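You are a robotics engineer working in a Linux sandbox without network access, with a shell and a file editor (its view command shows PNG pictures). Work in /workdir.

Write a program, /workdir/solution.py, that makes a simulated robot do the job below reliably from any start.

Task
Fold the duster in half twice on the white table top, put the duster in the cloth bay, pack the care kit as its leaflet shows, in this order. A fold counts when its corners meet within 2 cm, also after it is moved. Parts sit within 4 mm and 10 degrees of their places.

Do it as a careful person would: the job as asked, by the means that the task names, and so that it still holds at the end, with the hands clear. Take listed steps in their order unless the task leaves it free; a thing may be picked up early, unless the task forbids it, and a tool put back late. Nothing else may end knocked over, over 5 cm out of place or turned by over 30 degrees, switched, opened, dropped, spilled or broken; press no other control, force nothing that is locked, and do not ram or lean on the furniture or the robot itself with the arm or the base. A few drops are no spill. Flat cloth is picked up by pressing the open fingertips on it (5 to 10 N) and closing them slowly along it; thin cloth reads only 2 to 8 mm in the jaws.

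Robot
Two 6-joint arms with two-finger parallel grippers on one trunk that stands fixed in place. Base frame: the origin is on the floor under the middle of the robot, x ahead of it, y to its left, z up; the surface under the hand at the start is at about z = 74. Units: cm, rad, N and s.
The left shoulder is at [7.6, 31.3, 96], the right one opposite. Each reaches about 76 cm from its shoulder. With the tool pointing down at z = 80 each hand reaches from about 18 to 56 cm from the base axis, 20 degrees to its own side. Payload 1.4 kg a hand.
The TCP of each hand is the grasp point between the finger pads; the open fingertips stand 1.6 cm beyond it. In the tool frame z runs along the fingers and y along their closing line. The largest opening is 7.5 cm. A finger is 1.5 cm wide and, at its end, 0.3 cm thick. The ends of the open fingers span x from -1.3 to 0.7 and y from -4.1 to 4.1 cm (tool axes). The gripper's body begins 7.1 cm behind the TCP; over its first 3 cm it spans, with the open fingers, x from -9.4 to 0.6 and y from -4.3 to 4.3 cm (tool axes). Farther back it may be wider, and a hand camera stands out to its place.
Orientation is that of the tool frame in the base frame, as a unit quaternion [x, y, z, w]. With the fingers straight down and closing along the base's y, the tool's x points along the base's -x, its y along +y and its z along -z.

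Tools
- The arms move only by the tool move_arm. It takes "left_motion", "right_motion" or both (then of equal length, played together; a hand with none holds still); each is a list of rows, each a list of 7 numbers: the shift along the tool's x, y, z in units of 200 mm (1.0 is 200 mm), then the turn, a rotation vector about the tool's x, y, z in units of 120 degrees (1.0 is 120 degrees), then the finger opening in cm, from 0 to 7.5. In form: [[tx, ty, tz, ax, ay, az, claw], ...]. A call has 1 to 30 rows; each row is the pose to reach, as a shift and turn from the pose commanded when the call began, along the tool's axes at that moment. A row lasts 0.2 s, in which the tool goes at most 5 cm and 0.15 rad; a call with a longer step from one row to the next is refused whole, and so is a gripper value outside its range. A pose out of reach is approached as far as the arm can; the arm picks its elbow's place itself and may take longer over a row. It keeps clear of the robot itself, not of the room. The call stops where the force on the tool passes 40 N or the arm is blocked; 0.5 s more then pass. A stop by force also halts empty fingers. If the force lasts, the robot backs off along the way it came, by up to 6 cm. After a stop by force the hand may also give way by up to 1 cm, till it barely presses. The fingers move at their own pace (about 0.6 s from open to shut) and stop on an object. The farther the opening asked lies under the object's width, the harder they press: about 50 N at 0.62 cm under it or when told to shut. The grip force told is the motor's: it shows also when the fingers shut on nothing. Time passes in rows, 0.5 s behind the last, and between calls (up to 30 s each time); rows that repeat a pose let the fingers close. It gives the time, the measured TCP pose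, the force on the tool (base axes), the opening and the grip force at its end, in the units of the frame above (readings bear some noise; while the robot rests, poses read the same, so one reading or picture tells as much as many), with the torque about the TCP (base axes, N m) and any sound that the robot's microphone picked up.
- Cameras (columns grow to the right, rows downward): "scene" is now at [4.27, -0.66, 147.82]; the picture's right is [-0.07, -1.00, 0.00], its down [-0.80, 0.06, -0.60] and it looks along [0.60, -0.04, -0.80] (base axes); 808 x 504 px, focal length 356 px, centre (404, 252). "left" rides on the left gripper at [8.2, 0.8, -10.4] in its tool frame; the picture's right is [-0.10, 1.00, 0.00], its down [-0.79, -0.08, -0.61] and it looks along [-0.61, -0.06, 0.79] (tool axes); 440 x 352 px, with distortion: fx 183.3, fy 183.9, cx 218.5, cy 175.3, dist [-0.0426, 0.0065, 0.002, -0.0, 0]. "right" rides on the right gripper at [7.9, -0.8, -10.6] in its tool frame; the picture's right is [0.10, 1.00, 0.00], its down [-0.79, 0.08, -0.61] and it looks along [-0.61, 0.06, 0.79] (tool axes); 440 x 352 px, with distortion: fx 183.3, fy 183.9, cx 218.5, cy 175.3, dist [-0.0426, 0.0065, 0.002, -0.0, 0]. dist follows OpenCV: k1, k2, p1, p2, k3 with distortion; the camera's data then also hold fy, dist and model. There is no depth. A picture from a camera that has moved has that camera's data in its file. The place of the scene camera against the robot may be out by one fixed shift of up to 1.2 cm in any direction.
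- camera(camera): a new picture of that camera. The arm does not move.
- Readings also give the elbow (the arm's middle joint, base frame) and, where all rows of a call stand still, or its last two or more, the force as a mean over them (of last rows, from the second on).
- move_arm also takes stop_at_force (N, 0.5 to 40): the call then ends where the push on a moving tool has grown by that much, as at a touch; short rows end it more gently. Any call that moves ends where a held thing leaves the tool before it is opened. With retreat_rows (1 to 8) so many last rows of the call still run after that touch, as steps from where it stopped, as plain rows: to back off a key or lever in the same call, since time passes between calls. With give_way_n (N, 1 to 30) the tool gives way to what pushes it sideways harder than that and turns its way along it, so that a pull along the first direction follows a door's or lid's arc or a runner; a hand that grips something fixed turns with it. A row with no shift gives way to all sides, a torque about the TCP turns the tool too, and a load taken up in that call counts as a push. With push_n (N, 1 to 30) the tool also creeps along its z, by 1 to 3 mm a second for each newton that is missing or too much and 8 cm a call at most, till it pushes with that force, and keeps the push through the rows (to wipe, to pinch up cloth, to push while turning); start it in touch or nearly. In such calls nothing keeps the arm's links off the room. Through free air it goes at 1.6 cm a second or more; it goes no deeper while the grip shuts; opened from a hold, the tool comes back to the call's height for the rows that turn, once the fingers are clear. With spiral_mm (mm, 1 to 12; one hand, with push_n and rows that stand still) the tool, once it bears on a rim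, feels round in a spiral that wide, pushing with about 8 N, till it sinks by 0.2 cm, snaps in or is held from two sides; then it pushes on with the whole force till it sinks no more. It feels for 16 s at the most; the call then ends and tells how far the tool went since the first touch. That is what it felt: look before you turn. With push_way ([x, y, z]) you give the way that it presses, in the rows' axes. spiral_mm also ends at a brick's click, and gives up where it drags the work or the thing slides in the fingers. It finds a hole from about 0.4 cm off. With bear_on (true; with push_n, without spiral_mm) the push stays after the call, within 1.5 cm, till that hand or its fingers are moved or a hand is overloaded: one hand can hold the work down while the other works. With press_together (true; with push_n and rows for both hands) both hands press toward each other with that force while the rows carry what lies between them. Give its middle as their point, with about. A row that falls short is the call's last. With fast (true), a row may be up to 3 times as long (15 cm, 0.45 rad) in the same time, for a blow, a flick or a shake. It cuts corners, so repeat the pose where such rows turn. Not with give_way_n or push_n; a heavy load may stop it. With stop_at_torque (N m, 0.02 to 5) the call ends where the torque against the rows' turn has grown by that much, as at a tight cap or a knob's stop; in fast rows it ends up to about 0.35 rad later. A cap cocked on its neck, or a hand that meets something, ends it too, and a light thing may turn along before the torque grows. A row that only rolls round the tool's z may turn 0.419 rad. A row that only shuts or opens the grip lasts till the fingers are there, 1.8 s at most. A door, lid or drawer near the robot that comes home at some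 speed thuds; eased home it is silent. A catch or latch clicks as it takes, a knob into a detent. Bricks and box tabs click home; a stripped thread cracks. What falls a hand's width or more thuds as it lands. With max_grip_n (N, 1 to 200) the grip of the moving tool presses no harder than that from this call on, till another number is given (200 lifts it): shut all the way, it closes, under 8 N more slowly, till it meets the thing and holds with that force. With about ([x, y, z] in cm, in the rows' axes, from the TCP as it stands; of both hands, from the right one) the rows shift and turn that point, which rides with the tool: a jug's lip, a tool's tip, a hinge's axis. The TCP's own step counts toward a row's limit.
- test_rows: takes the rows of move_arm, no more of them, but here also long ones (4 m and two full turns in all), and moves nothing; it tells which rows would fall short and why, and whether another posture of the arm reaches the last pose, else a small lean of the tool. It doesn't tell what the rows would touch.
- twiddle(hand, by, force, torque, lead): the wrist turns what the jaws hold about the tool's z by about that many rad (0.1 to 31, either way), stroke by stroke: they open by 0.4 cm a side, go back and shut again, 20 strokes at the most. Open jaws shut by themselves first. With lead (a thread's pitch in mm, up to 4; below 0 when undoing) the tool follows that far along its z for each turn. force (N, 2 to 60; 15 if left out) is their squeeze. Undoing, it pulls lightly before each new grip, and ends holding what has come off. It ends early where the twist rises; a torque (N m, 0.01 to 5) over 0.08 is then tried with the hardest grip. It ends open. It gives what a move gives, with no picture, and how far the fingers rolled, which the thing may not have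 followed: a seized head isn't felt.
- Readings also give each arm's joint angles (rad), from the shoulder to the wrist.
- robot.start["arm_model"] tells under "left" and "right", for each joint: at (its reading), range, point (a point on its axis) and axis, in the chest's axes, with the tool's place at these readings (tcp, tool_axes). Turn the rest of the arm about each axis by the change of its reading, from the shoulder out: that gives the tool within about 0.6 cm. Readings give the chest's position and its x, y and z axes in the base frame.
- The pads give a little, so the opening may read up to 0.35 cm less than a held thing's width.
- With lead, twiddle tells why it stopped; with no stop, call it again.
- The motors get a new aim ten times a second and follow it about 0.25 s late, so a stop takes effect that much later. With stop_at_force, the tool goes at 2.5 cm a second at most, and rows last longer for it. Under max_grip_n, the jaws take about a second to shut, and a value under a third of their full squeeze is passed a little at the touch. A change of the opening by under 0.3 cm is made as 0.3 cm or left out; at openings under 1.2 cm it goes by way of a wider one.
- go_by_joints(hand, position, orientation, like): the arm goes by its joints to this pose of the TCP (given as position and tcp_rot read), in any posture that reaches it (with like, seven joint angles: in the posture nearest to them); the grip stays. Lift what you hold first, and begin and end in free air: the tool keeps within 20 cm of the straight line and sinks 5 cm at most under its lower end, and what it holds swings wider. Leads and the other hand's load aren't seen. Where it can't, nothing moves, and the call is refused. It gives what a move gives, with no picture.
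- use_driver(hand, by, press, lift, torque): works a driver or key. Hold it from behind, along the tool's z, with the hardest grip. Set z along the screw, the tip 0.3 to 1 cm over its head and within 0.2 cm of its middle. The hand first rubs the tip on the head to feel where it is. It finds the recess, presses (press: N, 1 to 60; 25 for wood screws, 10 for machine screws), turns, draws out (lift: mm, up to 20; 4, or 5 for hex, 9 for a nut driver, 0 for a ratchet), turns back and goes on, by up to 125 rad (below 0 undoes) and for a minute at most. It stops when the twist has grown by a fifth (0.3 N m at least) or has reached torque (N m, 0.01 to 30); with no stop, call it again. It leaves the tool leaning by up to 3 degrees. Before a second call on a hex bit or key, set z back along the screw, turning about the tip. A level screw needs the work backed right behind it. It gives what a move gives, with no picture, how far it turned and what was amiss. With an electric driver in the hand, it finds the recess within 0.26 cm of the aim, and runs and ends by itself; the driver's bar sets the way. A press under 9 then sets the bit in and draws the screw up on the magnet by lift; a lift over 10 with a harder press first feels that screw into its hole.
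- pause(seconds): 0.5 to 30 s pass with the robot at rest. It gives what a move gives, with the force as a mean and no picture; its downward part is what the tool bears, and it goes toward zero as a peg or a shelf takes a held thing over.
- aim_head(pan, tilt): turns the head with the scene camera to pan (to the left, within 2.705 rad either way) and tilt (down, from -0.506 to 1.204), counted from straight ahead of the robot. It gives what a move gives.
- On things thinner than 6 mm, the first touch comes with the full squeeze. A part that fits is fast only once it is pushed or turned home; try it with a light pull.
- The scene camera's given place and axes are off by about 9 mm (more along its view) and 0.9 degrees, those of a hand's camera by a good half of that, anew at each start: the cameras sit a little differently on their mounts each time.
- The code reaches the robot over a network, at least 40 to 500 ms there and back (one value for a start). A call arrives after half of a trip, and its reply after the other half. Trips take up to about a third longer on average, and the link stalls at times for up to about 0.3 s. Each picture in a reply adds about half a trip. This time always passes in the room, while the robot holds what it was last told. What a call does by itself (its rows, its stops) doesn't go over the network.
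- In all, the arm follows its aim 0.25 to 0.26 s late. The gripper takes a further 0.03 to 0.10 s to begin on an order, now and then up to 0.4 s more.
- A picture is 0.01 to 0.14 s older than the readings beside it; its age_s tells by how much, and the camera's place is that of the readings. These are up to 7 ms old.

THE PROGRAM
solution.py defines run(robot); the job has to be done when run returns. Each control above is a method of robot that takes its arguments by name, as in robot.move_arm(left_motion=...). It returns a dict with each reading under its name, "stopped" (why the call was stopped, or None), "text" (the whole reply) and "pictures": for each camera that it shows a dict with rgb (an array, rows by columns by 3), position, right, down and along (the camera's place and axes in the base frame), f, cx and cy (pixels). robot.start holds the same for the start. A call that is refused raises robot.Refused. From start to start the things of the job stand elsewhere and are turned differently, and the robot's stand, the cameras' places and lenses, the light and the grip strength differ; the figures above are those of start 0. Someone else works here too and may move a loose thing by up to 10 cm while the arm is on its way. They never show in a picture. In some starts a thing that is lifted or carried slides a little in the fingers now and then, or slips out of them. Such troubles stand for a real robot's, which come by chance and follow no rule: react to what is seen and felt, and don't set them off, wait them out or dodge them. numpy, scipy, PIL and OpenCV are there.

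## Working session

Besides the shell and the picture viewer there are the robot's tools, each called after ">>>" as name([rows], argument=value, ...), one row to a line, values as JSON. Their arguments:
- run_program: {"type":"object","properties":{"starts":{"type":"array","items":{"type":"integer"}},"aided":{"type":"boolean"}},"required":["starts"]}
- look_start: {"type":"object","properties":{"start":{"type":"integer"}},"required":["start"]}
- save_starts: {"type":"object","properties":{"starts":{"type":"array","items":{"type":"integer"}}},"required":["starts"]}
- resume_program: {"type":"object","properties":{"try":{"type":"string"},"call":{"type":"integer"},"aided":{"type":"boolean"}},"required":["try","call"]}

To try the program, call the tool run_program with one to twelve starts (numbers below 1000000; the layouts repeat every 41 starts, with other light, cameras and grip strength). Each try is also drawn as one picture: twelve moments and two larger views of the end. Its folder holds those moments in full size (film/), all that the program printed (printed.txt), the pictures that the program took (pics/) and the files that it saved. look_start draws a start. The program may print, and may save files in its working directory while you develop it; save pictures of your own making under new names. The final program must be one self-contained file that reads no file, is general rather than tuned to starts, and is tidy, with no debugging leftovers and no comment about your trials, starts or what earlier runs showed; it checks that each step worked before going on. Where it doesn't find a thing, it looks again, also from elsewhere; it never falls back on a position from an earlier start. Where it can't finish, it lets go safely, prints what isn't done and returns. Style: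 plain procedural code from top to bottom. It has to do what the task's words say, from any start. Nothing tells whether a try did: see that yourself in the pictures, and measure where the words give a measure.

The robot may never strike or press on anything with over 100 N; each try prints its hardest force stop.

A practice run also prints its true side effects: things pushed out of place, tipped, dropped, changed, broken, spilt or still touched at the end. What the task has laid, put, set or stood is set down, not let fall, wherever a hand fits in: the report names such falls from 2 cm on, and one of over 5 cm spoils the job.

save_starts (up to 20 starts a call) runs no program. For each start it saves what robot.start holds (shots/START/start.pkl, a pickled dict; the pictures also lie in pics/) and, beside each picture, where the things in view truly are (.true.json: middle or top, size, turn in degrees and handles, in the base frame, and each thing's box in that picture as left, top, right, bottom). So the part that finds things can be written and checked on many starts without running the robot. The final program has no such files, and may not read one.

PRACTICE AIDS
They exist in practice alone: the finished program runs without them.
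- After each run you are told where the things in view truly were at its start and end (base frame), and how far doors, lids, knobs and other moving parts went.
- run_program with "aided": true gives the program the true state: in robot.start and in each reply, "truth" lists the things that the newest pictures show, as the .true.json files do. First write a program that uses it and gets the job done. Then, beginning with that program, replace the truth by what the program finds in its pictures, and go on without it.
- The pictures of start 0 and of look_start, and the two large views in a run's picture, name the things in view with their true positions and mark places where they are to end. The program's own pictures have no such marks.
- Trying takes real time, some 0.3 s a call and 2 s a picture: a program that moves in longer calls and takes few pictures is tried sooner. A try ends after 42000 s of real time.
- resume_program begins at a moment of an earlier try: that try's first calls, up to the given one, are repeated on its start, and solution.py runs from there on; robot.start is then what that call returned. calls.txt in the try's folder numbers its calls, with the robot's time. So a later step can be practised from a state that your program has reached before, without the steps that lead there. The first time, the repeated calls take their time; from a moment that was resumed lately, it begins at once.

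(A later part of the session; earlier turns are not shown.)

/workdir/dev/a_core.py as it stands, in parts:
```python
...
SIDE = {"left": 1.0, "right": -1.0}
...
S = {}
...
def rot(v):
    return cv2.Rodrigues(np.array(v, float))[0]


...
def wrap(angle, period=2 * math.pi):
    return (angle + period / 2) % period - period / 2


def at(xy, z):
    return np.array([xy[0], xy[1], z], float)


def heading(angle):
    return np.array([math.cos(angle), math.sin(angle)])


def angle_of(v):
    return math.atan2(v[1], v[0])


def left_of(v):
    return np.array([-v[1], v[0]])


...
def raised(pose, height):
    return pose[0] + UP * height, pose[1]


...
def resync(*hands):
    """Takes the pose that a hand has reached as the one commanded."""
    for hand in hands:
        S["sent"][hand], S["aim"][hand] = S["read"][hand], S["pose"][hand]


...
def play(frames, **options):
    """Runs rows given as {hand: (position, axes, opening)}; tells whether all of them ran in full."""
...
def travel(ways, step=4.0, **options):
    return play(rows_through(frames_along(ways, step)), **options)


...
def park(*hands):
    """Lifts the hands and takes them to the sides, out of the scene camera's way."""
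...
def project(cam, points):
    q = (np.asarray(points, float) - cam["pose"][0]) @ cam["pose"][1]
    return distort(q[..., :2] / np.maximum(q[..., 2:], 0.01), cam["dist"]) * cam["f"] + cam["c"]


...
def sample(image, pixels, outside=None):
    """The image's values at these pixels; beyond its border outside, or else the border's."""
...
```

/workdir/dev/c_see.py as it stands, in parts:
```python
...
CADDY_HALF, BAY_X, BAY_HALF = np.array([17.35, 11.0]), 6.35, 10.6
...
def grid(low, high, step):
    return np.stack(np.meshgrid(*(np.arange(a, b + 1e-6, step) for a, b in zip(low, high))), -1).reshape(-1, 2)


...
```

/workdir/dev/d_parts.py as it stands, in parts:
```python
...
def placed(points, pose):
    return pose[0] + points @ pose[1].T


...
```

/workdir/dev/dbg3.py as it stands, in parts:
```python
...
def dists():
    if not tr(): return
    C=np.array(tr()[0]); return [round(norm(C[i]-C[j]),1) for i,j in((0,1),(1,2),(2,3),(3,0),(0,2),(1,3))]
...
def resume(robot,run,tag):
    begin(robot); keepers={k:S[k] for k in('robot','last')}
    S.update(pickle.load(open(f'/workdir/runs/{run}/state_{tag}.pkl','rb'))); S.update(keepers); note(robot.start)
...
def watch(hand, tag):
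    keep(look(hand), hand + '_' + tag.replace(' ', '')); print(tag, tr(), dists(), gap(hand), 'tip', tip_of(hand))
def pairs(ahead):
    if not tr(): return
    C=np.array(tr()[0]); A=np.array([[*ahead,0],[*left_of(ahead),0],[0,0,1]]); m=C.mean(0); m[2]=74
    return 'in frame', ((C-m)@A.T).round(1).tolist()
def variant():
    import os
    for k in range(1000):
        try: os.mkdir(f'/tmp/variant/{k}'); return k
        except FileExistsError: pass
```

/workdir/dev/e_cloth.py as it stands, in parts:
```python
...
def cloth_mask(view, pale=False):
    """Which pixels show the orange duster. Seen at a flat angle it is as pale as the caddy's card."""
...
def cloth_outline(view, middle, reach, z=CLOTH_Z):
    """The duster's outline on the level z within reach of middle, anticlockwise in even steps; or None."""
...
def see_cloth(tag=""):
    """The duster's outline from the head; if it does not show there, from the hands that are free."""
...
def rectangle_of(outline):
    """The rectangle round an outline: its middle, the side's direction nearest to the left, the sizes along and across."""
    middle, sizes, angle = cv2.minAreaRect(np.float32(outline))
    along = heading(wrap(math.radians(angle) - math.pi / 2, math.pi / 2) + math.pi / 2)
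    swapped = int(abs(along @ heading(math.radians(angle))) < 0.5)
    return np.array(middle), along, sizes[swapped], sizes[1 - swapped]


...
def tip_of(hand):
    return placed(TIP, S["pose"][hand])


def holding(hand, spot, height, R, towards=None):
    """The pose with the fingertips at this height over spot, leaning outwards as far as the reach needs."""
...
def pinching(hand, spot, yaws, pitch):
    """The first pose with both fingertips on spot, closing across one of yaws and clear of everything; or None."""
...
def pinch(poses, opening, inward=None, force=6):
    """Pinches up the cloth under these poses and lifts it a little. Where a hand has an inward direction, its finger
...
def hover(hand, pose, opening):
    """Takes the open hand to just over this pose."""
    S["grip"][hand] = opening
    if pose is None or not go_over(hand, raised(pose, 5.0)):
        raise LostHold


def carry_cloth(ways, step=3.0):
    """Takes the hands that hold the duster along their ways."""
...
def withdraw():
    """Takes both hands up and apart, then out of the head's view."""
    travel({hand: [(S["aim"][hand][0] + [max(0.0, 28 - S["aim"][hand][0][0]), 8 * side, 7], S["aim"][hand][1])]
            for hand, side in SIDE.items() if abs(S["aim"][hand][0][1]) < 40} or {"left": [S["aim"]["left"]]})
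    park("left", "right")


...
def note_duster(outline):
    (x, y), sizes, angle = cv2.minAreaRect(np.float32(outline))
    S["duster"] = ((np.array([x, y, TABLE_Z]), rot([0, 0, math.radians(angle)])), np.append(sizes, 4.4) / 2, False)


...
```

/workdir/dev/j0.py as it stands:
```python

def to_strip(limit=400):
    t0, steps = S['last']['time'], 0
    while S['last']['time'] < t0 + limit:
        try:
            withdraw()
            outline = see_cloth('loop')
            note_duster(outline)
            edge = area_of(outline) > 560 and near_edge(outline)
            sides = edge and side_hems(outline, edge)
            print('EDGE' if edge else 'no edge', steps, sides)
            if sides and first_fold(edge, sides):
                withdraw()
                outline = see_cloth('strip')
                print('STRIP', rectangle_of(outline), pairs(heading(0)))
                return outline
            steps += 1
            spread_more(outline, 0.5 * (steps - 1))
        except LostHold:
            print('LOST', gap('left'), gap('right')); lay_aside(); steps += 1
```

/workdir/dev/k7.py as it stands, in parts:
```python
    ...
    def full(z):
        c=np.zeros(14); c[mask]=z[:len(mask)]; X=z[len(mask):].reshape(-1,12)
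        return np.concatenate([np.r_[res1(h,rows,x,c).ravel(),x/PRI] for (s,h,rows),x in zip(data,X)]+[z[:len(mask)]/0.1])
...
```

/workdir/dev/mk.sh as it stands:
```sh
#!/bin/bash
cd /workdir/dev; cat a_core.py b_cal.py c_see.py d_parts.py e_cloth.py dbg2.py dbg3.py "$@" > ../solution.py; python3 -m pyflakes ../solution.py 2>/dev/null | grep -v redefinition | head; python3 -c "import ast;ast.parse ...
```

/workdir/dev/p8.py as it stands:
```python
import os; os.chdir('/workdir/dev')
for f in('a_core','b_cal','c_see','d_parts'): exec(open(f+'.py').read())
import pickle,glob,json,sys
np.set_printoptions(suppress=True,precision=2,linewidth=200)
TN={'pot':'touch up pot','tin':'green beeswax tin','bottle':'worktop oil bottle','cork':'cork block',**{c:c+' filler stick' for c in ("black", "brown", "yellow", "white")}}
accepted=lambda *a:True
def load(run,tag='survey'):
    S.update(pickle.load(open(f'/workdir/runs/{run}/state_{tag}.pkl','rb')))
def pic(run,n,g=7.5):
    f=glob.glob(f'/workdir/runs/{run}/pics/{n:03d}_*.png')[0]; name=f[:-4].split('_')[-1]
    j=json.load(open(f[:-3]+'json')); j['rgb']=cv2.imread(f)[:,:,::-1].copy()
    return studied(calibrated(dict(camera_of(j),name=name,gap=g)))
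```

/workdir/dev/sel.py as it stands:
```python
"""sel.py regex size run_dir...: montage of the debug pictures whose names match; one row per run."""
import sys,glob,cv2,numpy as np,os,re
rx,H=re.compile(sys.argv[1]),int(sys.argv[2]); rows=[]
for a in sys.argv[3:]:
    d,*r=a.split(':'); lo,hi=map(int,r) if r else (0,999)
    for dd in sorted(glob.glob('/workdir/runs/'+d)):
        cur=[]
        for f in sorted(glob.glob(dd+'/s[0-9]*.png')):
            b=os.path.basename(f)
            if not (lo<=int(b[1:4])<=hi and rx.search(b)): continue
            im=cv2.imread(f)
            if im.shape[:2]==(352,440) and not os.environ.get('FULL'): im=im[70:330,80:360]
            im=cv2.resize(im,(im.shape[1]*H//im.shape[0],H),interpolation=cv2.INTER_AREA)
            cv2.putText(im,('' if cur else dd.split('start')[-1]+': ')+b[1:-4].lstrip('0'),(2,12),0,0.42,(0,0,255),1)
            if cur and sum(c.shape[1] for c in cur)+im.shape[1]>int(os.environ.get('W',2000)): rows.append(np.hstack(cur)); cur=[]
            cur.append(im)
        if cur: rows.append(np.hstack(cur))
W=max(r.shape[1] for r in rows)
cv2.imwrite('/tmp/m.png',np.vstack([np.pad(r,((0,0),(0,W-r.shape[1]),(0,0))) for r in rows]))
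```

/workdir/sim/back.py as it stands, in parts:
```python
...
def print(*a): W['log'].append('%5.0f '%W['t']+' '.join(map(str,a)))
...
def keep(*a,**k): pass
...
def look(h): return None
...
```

View /tmp/m.png

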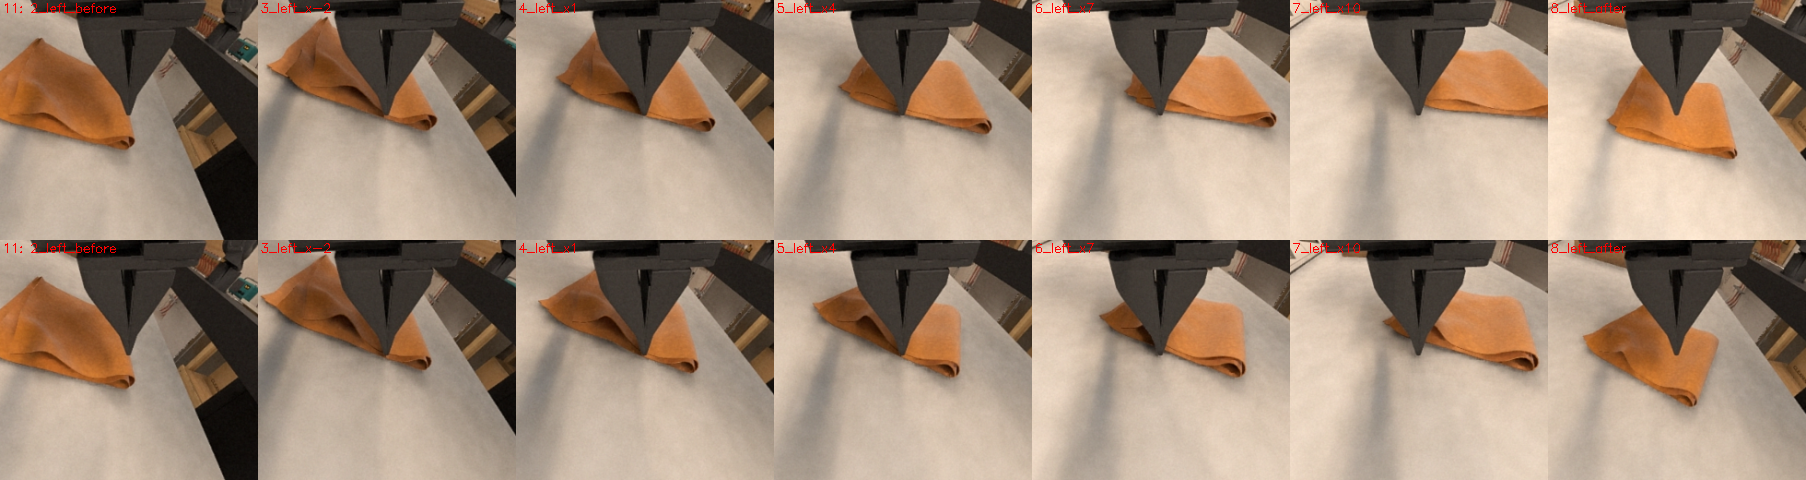

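```bash
cd /workdir
tail -4 runs/067_start11/calls.txt
cat > dev/j6.py <<'EOF'

def tow(outline, turn, depth, outside, high, final, inset):
    hand = 'right'
    middle, along, width, length = rectangle_of(outline)
    out = heading(angle_of(along) + turn)
    corner = abs(math.sin(2 * turn)) > 0.5
    reach = ((outline - middle) @ out)
    edge = outline[reach.argmax()] if corner else middle + out * np.median(reach[(reach > 0) & (np.abs((outline - middle) @ left_of(out)) < 2)])
    spot = edge - out * (depth - outside) / 2
    pose = pinching(hand, spot, [angle_of(left_of(out))], 0.1)
    hover(hand, pose, depth + outside)
    keep(look(hand), 'right_aim', [at(edge, 74.5)])
    pinch({hand: pose}, depth + outside, {hand: -out}, 8)
    watch(hand, 'got')
    centre, axes = placed(np.array([BAY_X, 0, 0]), S["caddy"])[:2], S['caddy'][1]
    last = heading(angle_of(axes[:2, 0]) + final)
    goal = centre + last * inset
    rim = goal - last * ((goal - centre)[1] - 11) / last[1]
    here = tip_of(hand)[:2]
    swing = wrap(angle_of(last) - angle_of(out))
    R = S['aim'][hand][1]
    way = lambda stations: {hand: [holding(hand, p, h, rot([0, 0, swing * share]) @ R, left_of(heading(angle_of(out) + swing * share))) for p, h, share in stations]}
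    carry_cloth(way([(here + 2 * out, 3, 0), (0.6 * here + 0.4 * (rim - 12 * last), 3, 0.6), (rim - 11 * last, 3.5, 1), (rim - 5 * last, high - 1, 1), (rim, high, 1)]), 1.5); watch(hand, 'rim')
    carry_cloth(way([(rim + 5 * last, high - 0.5, 1), (goal - 7 * last, 5.2, 1)]), 1.2); watch(hand, 'wall')
    carry_cloth(way([(goal - 3.5 * last, 3.2, 1), (goal, 1.6, 1)]), 1.2); watch(hand, 'in')
    p, R = S["aim"][hand]
    play([{hand: (p + at(last * w / 2, 0), R, w)} for w in (0.6, 1.2, 1.8, 2.4, 3.0, 3.6, 3.6)])
    travel({hand: [raised(S["aim"][hand], 7.0)]}, 2.0); watch(hand, 'free')
    print('BAY', pairs(heading(0)), dists(), centre)


def run(robot):
    resume(robot, '066_start11', 'quarter'); resync(*SIDE); S['grip']['left'] = 0
    args = [(0.75 * math.pi, 5.0, 1.2, 7, -0.9, 5.5), (math.pi, 4.8, 1.2, 8, -1.57, 3.5), (math.pi / 2, 4.8, 1.2, 8, -1.57, 3.5)][variant()]; print('VARIANT', args)
    withdraw()
    outline = see_cloth('quarter'); note_duster(outline)
    tow(outline, *args)
    park('right'); keep(look('scene'), 'scene')
EOF
rm -rf /tmp/variant/*; dev/mk.sh j0.py j6.py
```

```text
401 589.3 s camera
402 590.6 s move_arm
403 591.8 s move_arm
404 592.0 s camera
```

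>>> resume_program(try="067_start11", call=403, aided=true)

```text
start 11: the program ran to its end; ended at 644 s after 30 calls; force stops 0; side effects: none; picture: runs/069_start11/film.png
truly, at the start (base frame, cm): duster middle [52.4, -10.5, 76.5], its own corners [[47.9, -13.5, 74.1], [56.0, -19.0, 74.1], [47.2, -16.3, 78.2], [48.5, 1.3, 74.1]], 22% lying open; white table top top [56.0, -12.0, 74.0], turned -90.0 degrees; cloth bay top [49.5, -44.5, 74.4], turned -90.0 degrees; worktop oil bottle middle [30.3, 18.4, 79.6], turned 161.0 degrees; green beeswax tin middle [56.3, 16.6, 76.3], turned 119.0 degrees; touch up pot middle [37.6, 0.8, 76.9], turned 123.0 degrees; cork block middle [27.1, 9.8, 77.7], turned 121.0 degrees; brown filler stick middle [44.5, 14.9, 77.0], turned -80.0 degrees; white filler stick middle [51.9, 28.7, 77.0], turned 129.0 degrees; black filler stick middle [38.8, 24.9, 77.0], turned -58.0 degrees; yellow filler stick middle [68.0, 16.4, 77.0], turned -164.0 degrees; care kit caddy middle [43.1, -44.5, 75.7], turned -90.0 degrees; folded shorts middle [41.0, 68.8, 76.4], turned -89.0 degrees; folded shorts middle [40.4, 67.9, 74.8], turned -91.0 degrees
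truly, at the end (base frame, cm): duster middle [49.7, -43.9, 74.9], its own corners [[45.1, -35.0, 74.6], [45.1, -35.3, 74.7], [44.4, -36.5, 74.7], [44.0, -37.3, 74.8]], 26% lying open; white table top top [56.0, -12.0, 74.0], turned -90.0 degrees; cloth bay top [49.5, -44.5, 74.4], turned -90.0 degrees; worktop oil bottle middle [33.9, 32.2, 79.6], turned -168.0 degrees; green beeswax tin middle [55.3, 38.3, 76.3], turned 143.0 degrees; touch up pot middle [30.0, 22.2, 76.9], turned 148.0 degrees; cork block middle [43.9, 38.2, 77.7], turned -167.0 degrees; brown filler stick middle [29.9, 40.3, 77.0], turned -65.0 degrees; white filler stick middle [51.9, 28.7, 77.0], turned 129.0 degrees; black filler stick middle [38.8, 24.9, 77.0], turned -58.0 degrees; yellow filler stick middle [68.0, 16.4, 77.0], turned -164.0 degrees; care kit caddy middle [43.1, -44.5, 75.7], turned -90.0 degrees; folded shorts middle [41.0, 68.8, 76.4], turned -89.0 degrees; folded shorts middle [40.4, 67.9, 74.8], turned -91.0 degrees
```

>>> resume_program(try="067_start11", call=403, aided=true)

```text
start 11: the program ran to its end; ended at 643 s after 32 calls; force stops 0; side effects: none; picture: runs/070_start11/film.png
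truly, at the start (base frame, cm): duster middle [52.4, -10.5, 76.5], its own corners [[47.9, -13.5, 74.1], [56.0, -19.0, 74.1], [47.2, -16.3, 78.2], [48.5, 1.3, 74.1]], 22% lying open; white table top top [56.0, -12.0, 74.0], turned -90.0 degrees; cloth bay top [49.5, -44.5, 74.4], turned -90.0 degrees; worktop oil bottle middle [30.3, 18.4, 79.6], turned 161.0 degrees; green beeswax tin middle [56.3, 16.6, 76.3], turned 119.0 degrees; touch up pot middle [37.6, 0.8, 76.9], turned 123.0 degrees; cork block middle [27.1, 9.8, 77.7], turned 121.0 degrees; brown filler stick middle [44.5, 14.9, 77.0], turned -80.0 degrees; white filler stick middle [51.9, 28.7, 77.0], turned 129.0 degrees; black filler stick middle [38.8, 24.9, 77.0], turned -58.0 degrees; yellow filler stick middle [68.0, 16.4, 77.0], turned -164.0 degrees; care kit caddy middle [43.1, -44.5, 75.7], turned -90.0 degrees; folded shorts middle [41.0, 68.8, 76.4], turned -89.0 degrees; folded shorts middle [40.4, 67.9, 74.8], turned -91.0 degrees
truly, at the end (base frame, cm): duster middle [49.7, -41.9, 75.2], its own corners [[56.4, -34.4, 74.6], [56.8, -34.9, 74.6], [55.5, -34.4, 74.7], [54.3, -36.0, 74.9]], 25% lying open; white table top top [56.0, -12.0, 74.0], turned -90.0 degrees; cloth bay top [49.5, -44.5, 74.4], turned -90.0 degrees; worktop oil bottle middle [33.9, 32.2, 79.6], turned -168.0 degrees; green beeswax tin middle [55.3, 38.3, 76.3], turned 143.0 degrees; touch up pot middle [30.0, 22.2, 76.9], turned 148.0 degrees; cork block middle [43.9, 38.2, 77.7], turned -167.0 degrees; brown filler stick middle [29.9, 40.3, 77.0], turned -65.0 degrees; white filler stick middle [51.9, 28.7, 77.0], turned 129.0 degrees; black filler stick middle [38.8, 24.9, 77.0], turned -58.0 degrees; yellow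 filler stick middle [68.0, 16.4, 77.0], turned -164.0 degrees; care kit caddy middle [43.1, -44.5, 75.7], turned -90.0 degrees; folded shorts middle [41.0, 68.8, 76.4], turned -89.0 degrees; folded shorts middle [40.4, 67.9, 74.8], turned -91.0 degrees
```

>>> resume_program(try="067_start11", call=403, aided=true)

```text
start 11: the program crashed; ended at 600 s after 3 calls; force stops 0; side effects: none; picture: runs/071_start11/film.png
truly, at the start (base frame, cm): duster middle [52.4, -10.5, 76.5], its own corners [[47.9, -13.5, 74.1], [56.0, -19.0, 74.1], [47.2, -16.3, 78.2], [48.5, 1.3, 74.1]], 22% lying open; white table top top [56.0, -12.0, 74.0], turned -90.0 degrees; cloth bay top [49.5, -44.5, 74.4], turned -90.0 degrees; worktop oil bottle middle [30.3, 18.4, 79.6], turned 161.0 degrees; green beeswax tin middle [56.3, 16.6, 76.3], turned 119.0 degrees; touch up pot middle [37.6, 0.8, 76.9], turned 123.0 degrees; cork block middle [27.1, 9.8, 77.7], turned 121.0 degrees; brown filler stick middle [44.5, 14.9, 77.0], turned -80.0 degrees; white filler stick middle [51.9, 28.7, 77.0], turned 129.0 degrees; black filler stick middle [38.8, 24.9, 77.0], turned -58.0 degrees; yellow filler stick middle [68.0, 16.4, 77.0], turned -164.0 degrees; care kit caddy middle [43.1, -44.5, 75.7], turned -90.0 degrees; folded shorts middle [41.0, 68.8, 76.4], turned -89.0 degrees; folded shorts middle [40.4, 67.9, 74.8], turned -91.0 degrees
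truly, at the end (base frame, cm): duster middle [38.9, -6.5, 74.3], its own corners [[47.6, -2.0, 74.4], [47.3, -1.7, 74.4], [46.5, -0.9, 74.2], [46.1, -1.2, 74.4]], 28% lying open; white table top top [56.0, -12.0, 74.0], turned -90.0 degrees; cloth bay top [49.5, -44.5, 74.4], turned -90.0 degrees; worktop oil bottle middle [33.9, 32.2, 79.6], turned -168.0 degrees; green beeswax tin middle [55.3, 38.3, 76.3], turned 143.0 degrees; touch up pot middle [30.0, 22.2, 76.9], turned 148.0 degrees; cork block middle [43.9, 38.2, 77.7], turned -167.0 degrees; brown filler stick middle [29.9, 40.3, 77.0], turned -65.0 degrees; white filler stick middle [51.9, 28.7, 77.0], turned 129.0 degrees; black filler stick middle [38.8, 24.9, 77.0], turned -58.0 degrees; yellow filler stick middle [68.0, 16.4, 77.0], turned -164.0 degrees; care kit caddy middle [43.1, -44.5, 75.7], turned -90.0 degrees; folded shorts middle [41.0, 68.8, 76.4], turned -89.0 degrees; folded shorts middle [40.4, 67.9, 74.8], turned -91.0 degrees
Traceback (most recent call last):
  File "solution.py", line 2271, in run
    tow(outline, *args)
    ~~~^^^^^^^^^^^^^^^^
  File "solution.py", line 2245, in tow
    hover(hand, pose, depth + outside)
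    ~~~~~^^^^^^^^^^^^^^^^^^^^^^^^^^^^^
  File "solution.py", line 1761, in hover
    raise LostHold
<run_path>.LostHold
```

```bash
cd /workdir; for r in $(ls runs | tail -3); do grep -v bear runs/$r/log.txt | cut -c1-220; done; W=1900 python3 dev/sel.py 'right' 280 $(ls runs | tail -3)
```

```text
 591.8 VARIANT (2.356194490192345, 5.0, 1.2, 7, -0.9, 5.5)
 599.3 top 1 quarter ([[47.6, -2.0, 74.4], [47.3, -1.7, 74.4], [46.5, -0.9, 74.2], [46.1, -1.2, 74.4]], 0.28, 75.7) area 218 [0.4, 1.1, 0.5, 1.7, 1.6, 1.3]
 620.3    pinch right [ 30.67 -11.39] down [0.06 0.02 0.19] got [2.36 1.68 0.24] gap 0.27 (3, array([12.5,  8.8]))
 620.3 got ([[47.1, -3.5, 74.3], [46.8, -3.0, 74.3], [45.9, -2.3, 74.2], [45.5, -2.5, 74.3]], 0.24, 78.0) [0.6, 1.1, 0.5, 1.9, 1.7, 1.4] 0.27 tip [ 32.4  -10.11  76.47]
 627.2 rim ([[38.7, -21.6, 74.2], [38.3, -21.7, 74.2], [37.3, -22.4, 74.3], [37.2, -22.8, 74.4]], 0.19, 83.0) [0.4, 1.2, 0.4, 1.9, 1.6, 1.6] 0.27 tip [ 39.63 -33.6   81.5 ]
 630.8 wall ([[42.9, -34.0, 78.3], [42.8, -34.1, 78.4], [41.9, -34.0, 77.7], [41.7, -34.1, 77.2]], 0.19, 81.4) [0.2, 1.1, 0.5, 1.6, 1.2, 1.6] 0.27 tip [ 47.45 -43.31  79.85]
 633.6 in ([[45.1, -35.0, 74.6], [45.1, -35.4, 74.7], [44.5, -36.6, 74.7], [44.1, -37.3, 74.8]], 0.24, 77.9) [0.4, 1.3, 0.8, 2.5, 1.7, 2.1] 0.27 tip [ 51.7  -48.76  76.44]
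 637.7 free ([[45.1, -35.0, 74.6], [45.1, -35.3, 74.7], [44.4, -36.5, 74.7], [44.0, -37.3, 74.8]], 0.26, 78.0) [0.3, 1.4, 0.9, 2.6, 1.7, 2.3] 3.66 tip [ 53.03 -50.19  82.87]
 637.7 BAY ('in frame', [[0.5, 1.0, 0.6], [0.5, 0.7, 0.7], [-0.2, -0.5, 0.7], [-0.6, -1.3, 0.8]]) [0.3, 1.4, 0.9, 2.6, 1.7, 2.3] [ 48.21 -44.62]
 591.8 VARIANT (3.141592653589793, 4.8, 1.2, 8, -1.57, 3.5)
 599.3 top 1 quarter ([[47.6, -2.0, 74.4], [47.3, -1.7, 74.4], [46.5, -0.9, 74.2], [46.1, -1.2, 74.4]], 0.28, 75.7) area 218 [0.4, 1.1, 0.5, 1.7, 1.6, 1.3]
 622.5    pinch right [ 36.37 -12.42] down [-0.02 -0.03  0.2 ] got [0.6  2.47 0.27] gap 0.21 (3, array([8.7, 8.6]))
 622.5 got ([[46.6, -0.8, 74.2], [46.3, -0.3, 74.2], [45.4, 0.5, 74.3], [44.7, -0.7, 74.6]], 0.22, 79.6) [0.6, 1.2, 1.4, 1.9, 1.8, 1.7] 0.21 tip [36.14 -9.94 76.17]
 628.3 rim ([[56.2, -25.0, 74.2], [55.8, -24.5, 74.2], [54.7, -24.0, 74.2], [53.4, -25.9, 74.4]], 0.18, 84.6) [0.6, 1.2, 2.3, 2.9, 1.8, 2.8] 0.21 tip [ 48.14 -33.31  81.67]
 631.1 wall ([[56.4, -30.0, 74.5], [56.2, -29.8, 74.8], [54.9, -29.4, 74.3], [53.5, -30.4, 75.8]], 0.19, 82.4) [0.4, 1.4, 2.3, 3.2, 1.6, 2.9] 0.21 tip [ 48.18 -40.69  79.37]
 633.8 in ([[56.4, -34.3, 74.6], [56.7, -34.9, 74.6], [55.4, -34.1, 74.8], [54.0, -35.7, 74.8]], 0.21, 79.5) [0.7, 1.5, 2.1, 2.8, 1.0, 2.8] 0.21 tip [ 48.48 -46.99  76.27]
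 638.0 free ([[56.4, -34.4, 74.6], [56.8, -34.9, 74.6], [55.5, -34.4, 74.7], [54.3, -36.0, 74.9]], 0.25, 78.3) [0.6, 1.4, 2.0, 2.7, 0.9, 2.7] 3.57 tip [ 48.18 -49.38  82.13]
 638.0 BAY ('in frame', [[0.6, 0.5, 0.6], [1.0, 0.0, 0.6], [-0.2, 0.5, 0.7], [-1.5, -1.1, 0.9]]) [0.6, 1.4, 2.0, 2.7, 0.9, 2.7] [ 48.21 -44.62]
 591.8 VARIANT (1.5707963267948966, 4.8, 1.2, 8, -1.57, 3.5)
 599.3 top 1 quarter ([[47.6, -2.0, 74.4], [47.3, -1.7, 74.4], [46.5, -0.9, 74.2], [46.1, -1.2, 74.4]], 0.28, 75.7) area 218 [0.4, 1.1, 0.5, 1.7, 1.6, 1.3]
```

View /tmp/m.png

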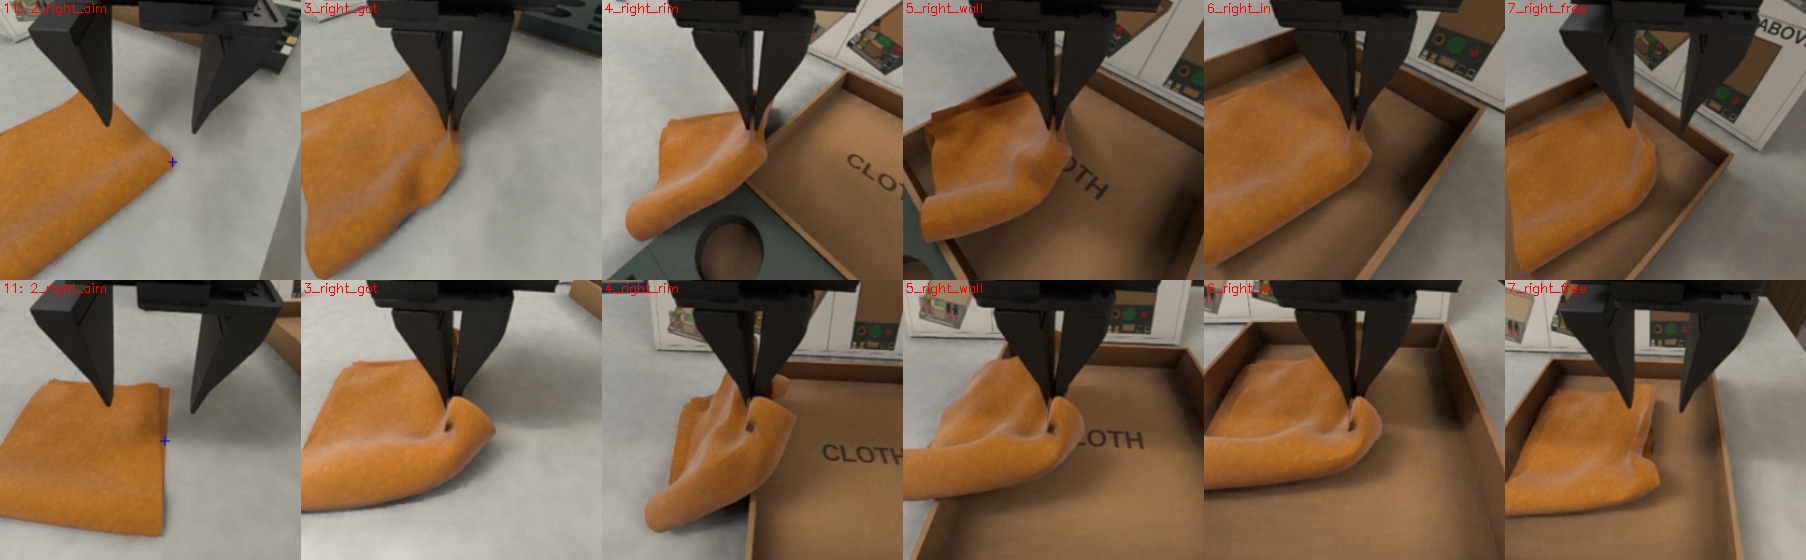

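```bash
cd /workdir
cat > dev/p11.py <<'EOF'
exec(open('/workdir/dev/p8.py').read())
exec(open('e_cloth.py').read())
import re
def rows(run,tag):
    load(run,tag)
    f=sorted(glob.glob(f'/workdir/runs/{run}/pics/*_scene.png'))
    return f
for d_ in sorted(glob.glob('/workdir/runs/025_*'))+sorted(glob.glob('/workdir/runs/024_*'))+sorted(glob.glob('/workdir/runs/023_*')):
    run=os.path.basename(d_)
    try: load(run,'survey')
    except Exception as e: continue
    n=[int(os.path.basename(f)[:3]) for f in sorted(glob.glob(d_+'/pics/*_scene.png'))][1]
    v=pic(run,n); T=cv2.GaussianBlur(v['tones'],(0,0),0.6)
    P=placed(np.column_stack([grid((BAY_X-11,-11),(BAY_X+11,11),0.3),np.full(74*74,1.5)]),S['caddy'])
    c=sample(T,project(v,P))
    m=cv2.erode(cloth_mask(v),np.ones((3,3))); o=cloth_outline(v,S['table']-[8,0],25)
    Q=np.column_stack([o*0.6+0.4*o.mean(0),np.full(len(o),74.8)]); q=sample(T,project(v,Q))
    pc=lambda a,p:np.percentile(a,p).round(2)
    print(run[-7:],'card r',pc(c[:,0],[50,99]),'y',pc(c[:,1],[50,90,99]),'l',pc(c[:,2],[50,99]),'| cloth r',pc(q[:,0],[5,50]),'y',pc(q[:,1],[5,50]),'l',pc(q[:,2],[5,50]))
EOF
python3 dev/p11.py 2>&1 | head -24
```

```text
start17 card r [0.25 0.38] y [0.32 0.34 0.49] l [-0.45 -0.34] | cloth r [0.32 0.42] y [0.33 0.74] l [-1.35 -0.6 ]
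start19 card r [0.24 0.38] y [0.32 0.35 0.49] l [-0.46 -0.34] | cloth r [0.37 0.43] y [0.5  0.87] l [-0.9  -0.62]
start25 card r [0.25 0.39] y [0.32 0.34 0.48] l [-0.49 -0.37] | cloth r [0.4  0.44] y [0.59 0.82] l [-0.82 -0.6 ]
start27 card r [0.24 0.39] y [0.32 0.35 0.5 ] l [-0.46 -0.34] | cloth r [0.35 0.41] y [0.36 0.73] l [-0.85 -0.51]
_start3 card r [0.26 0.39] y [0.33 0.35 0.51] l [-0.49 -0.37] | cloth r [0.38 0.44] y [0.48 0.83] l [-1.22 -0.6 ]
_start6 card r [0.25 0.38] y [0.31 0.33 0.46] l [-0.46 -0.33] | cloth r [0.41 0.44] y [0.61 0.77] l [-0.75 -0.58]
_start7 card r [0.25 0.39] y [0.32 0.34 0.48] l [-0.47 -0.35] | cloth r [0.36 0.45] y [0.44 0.87] l [-0.83 -0.6 ]
start10 card r [0.24 0.39] y [0.31 0.34 0.49] l [-0.48 -0.36] | cloth r [0.36 0.41] y [0.41 0.7 ] l [-1.07 -0.53]
start25 card r [0.25 0.38] y [0.31 0.33 0.47] l [-0.48 -0.36] | cloth r [0.4  0.44] y [0.58 0.82] l [-0.82 -0.6 ]
_start3 card r [0.26 0.39] y [0.33 0.35 0.51] l [-0.49 -0.37] | cloth r [0.38 0.44] y [0.48 0.83] l [-1.21 -0.6 ]
_start6 card r [0.25 0.38] y [0.31 0.33 0.46] l [-0.46 -0.33] | cloth r [0.4  0.44] y [0.6  0.78] l [-0.75 -0.58]
```

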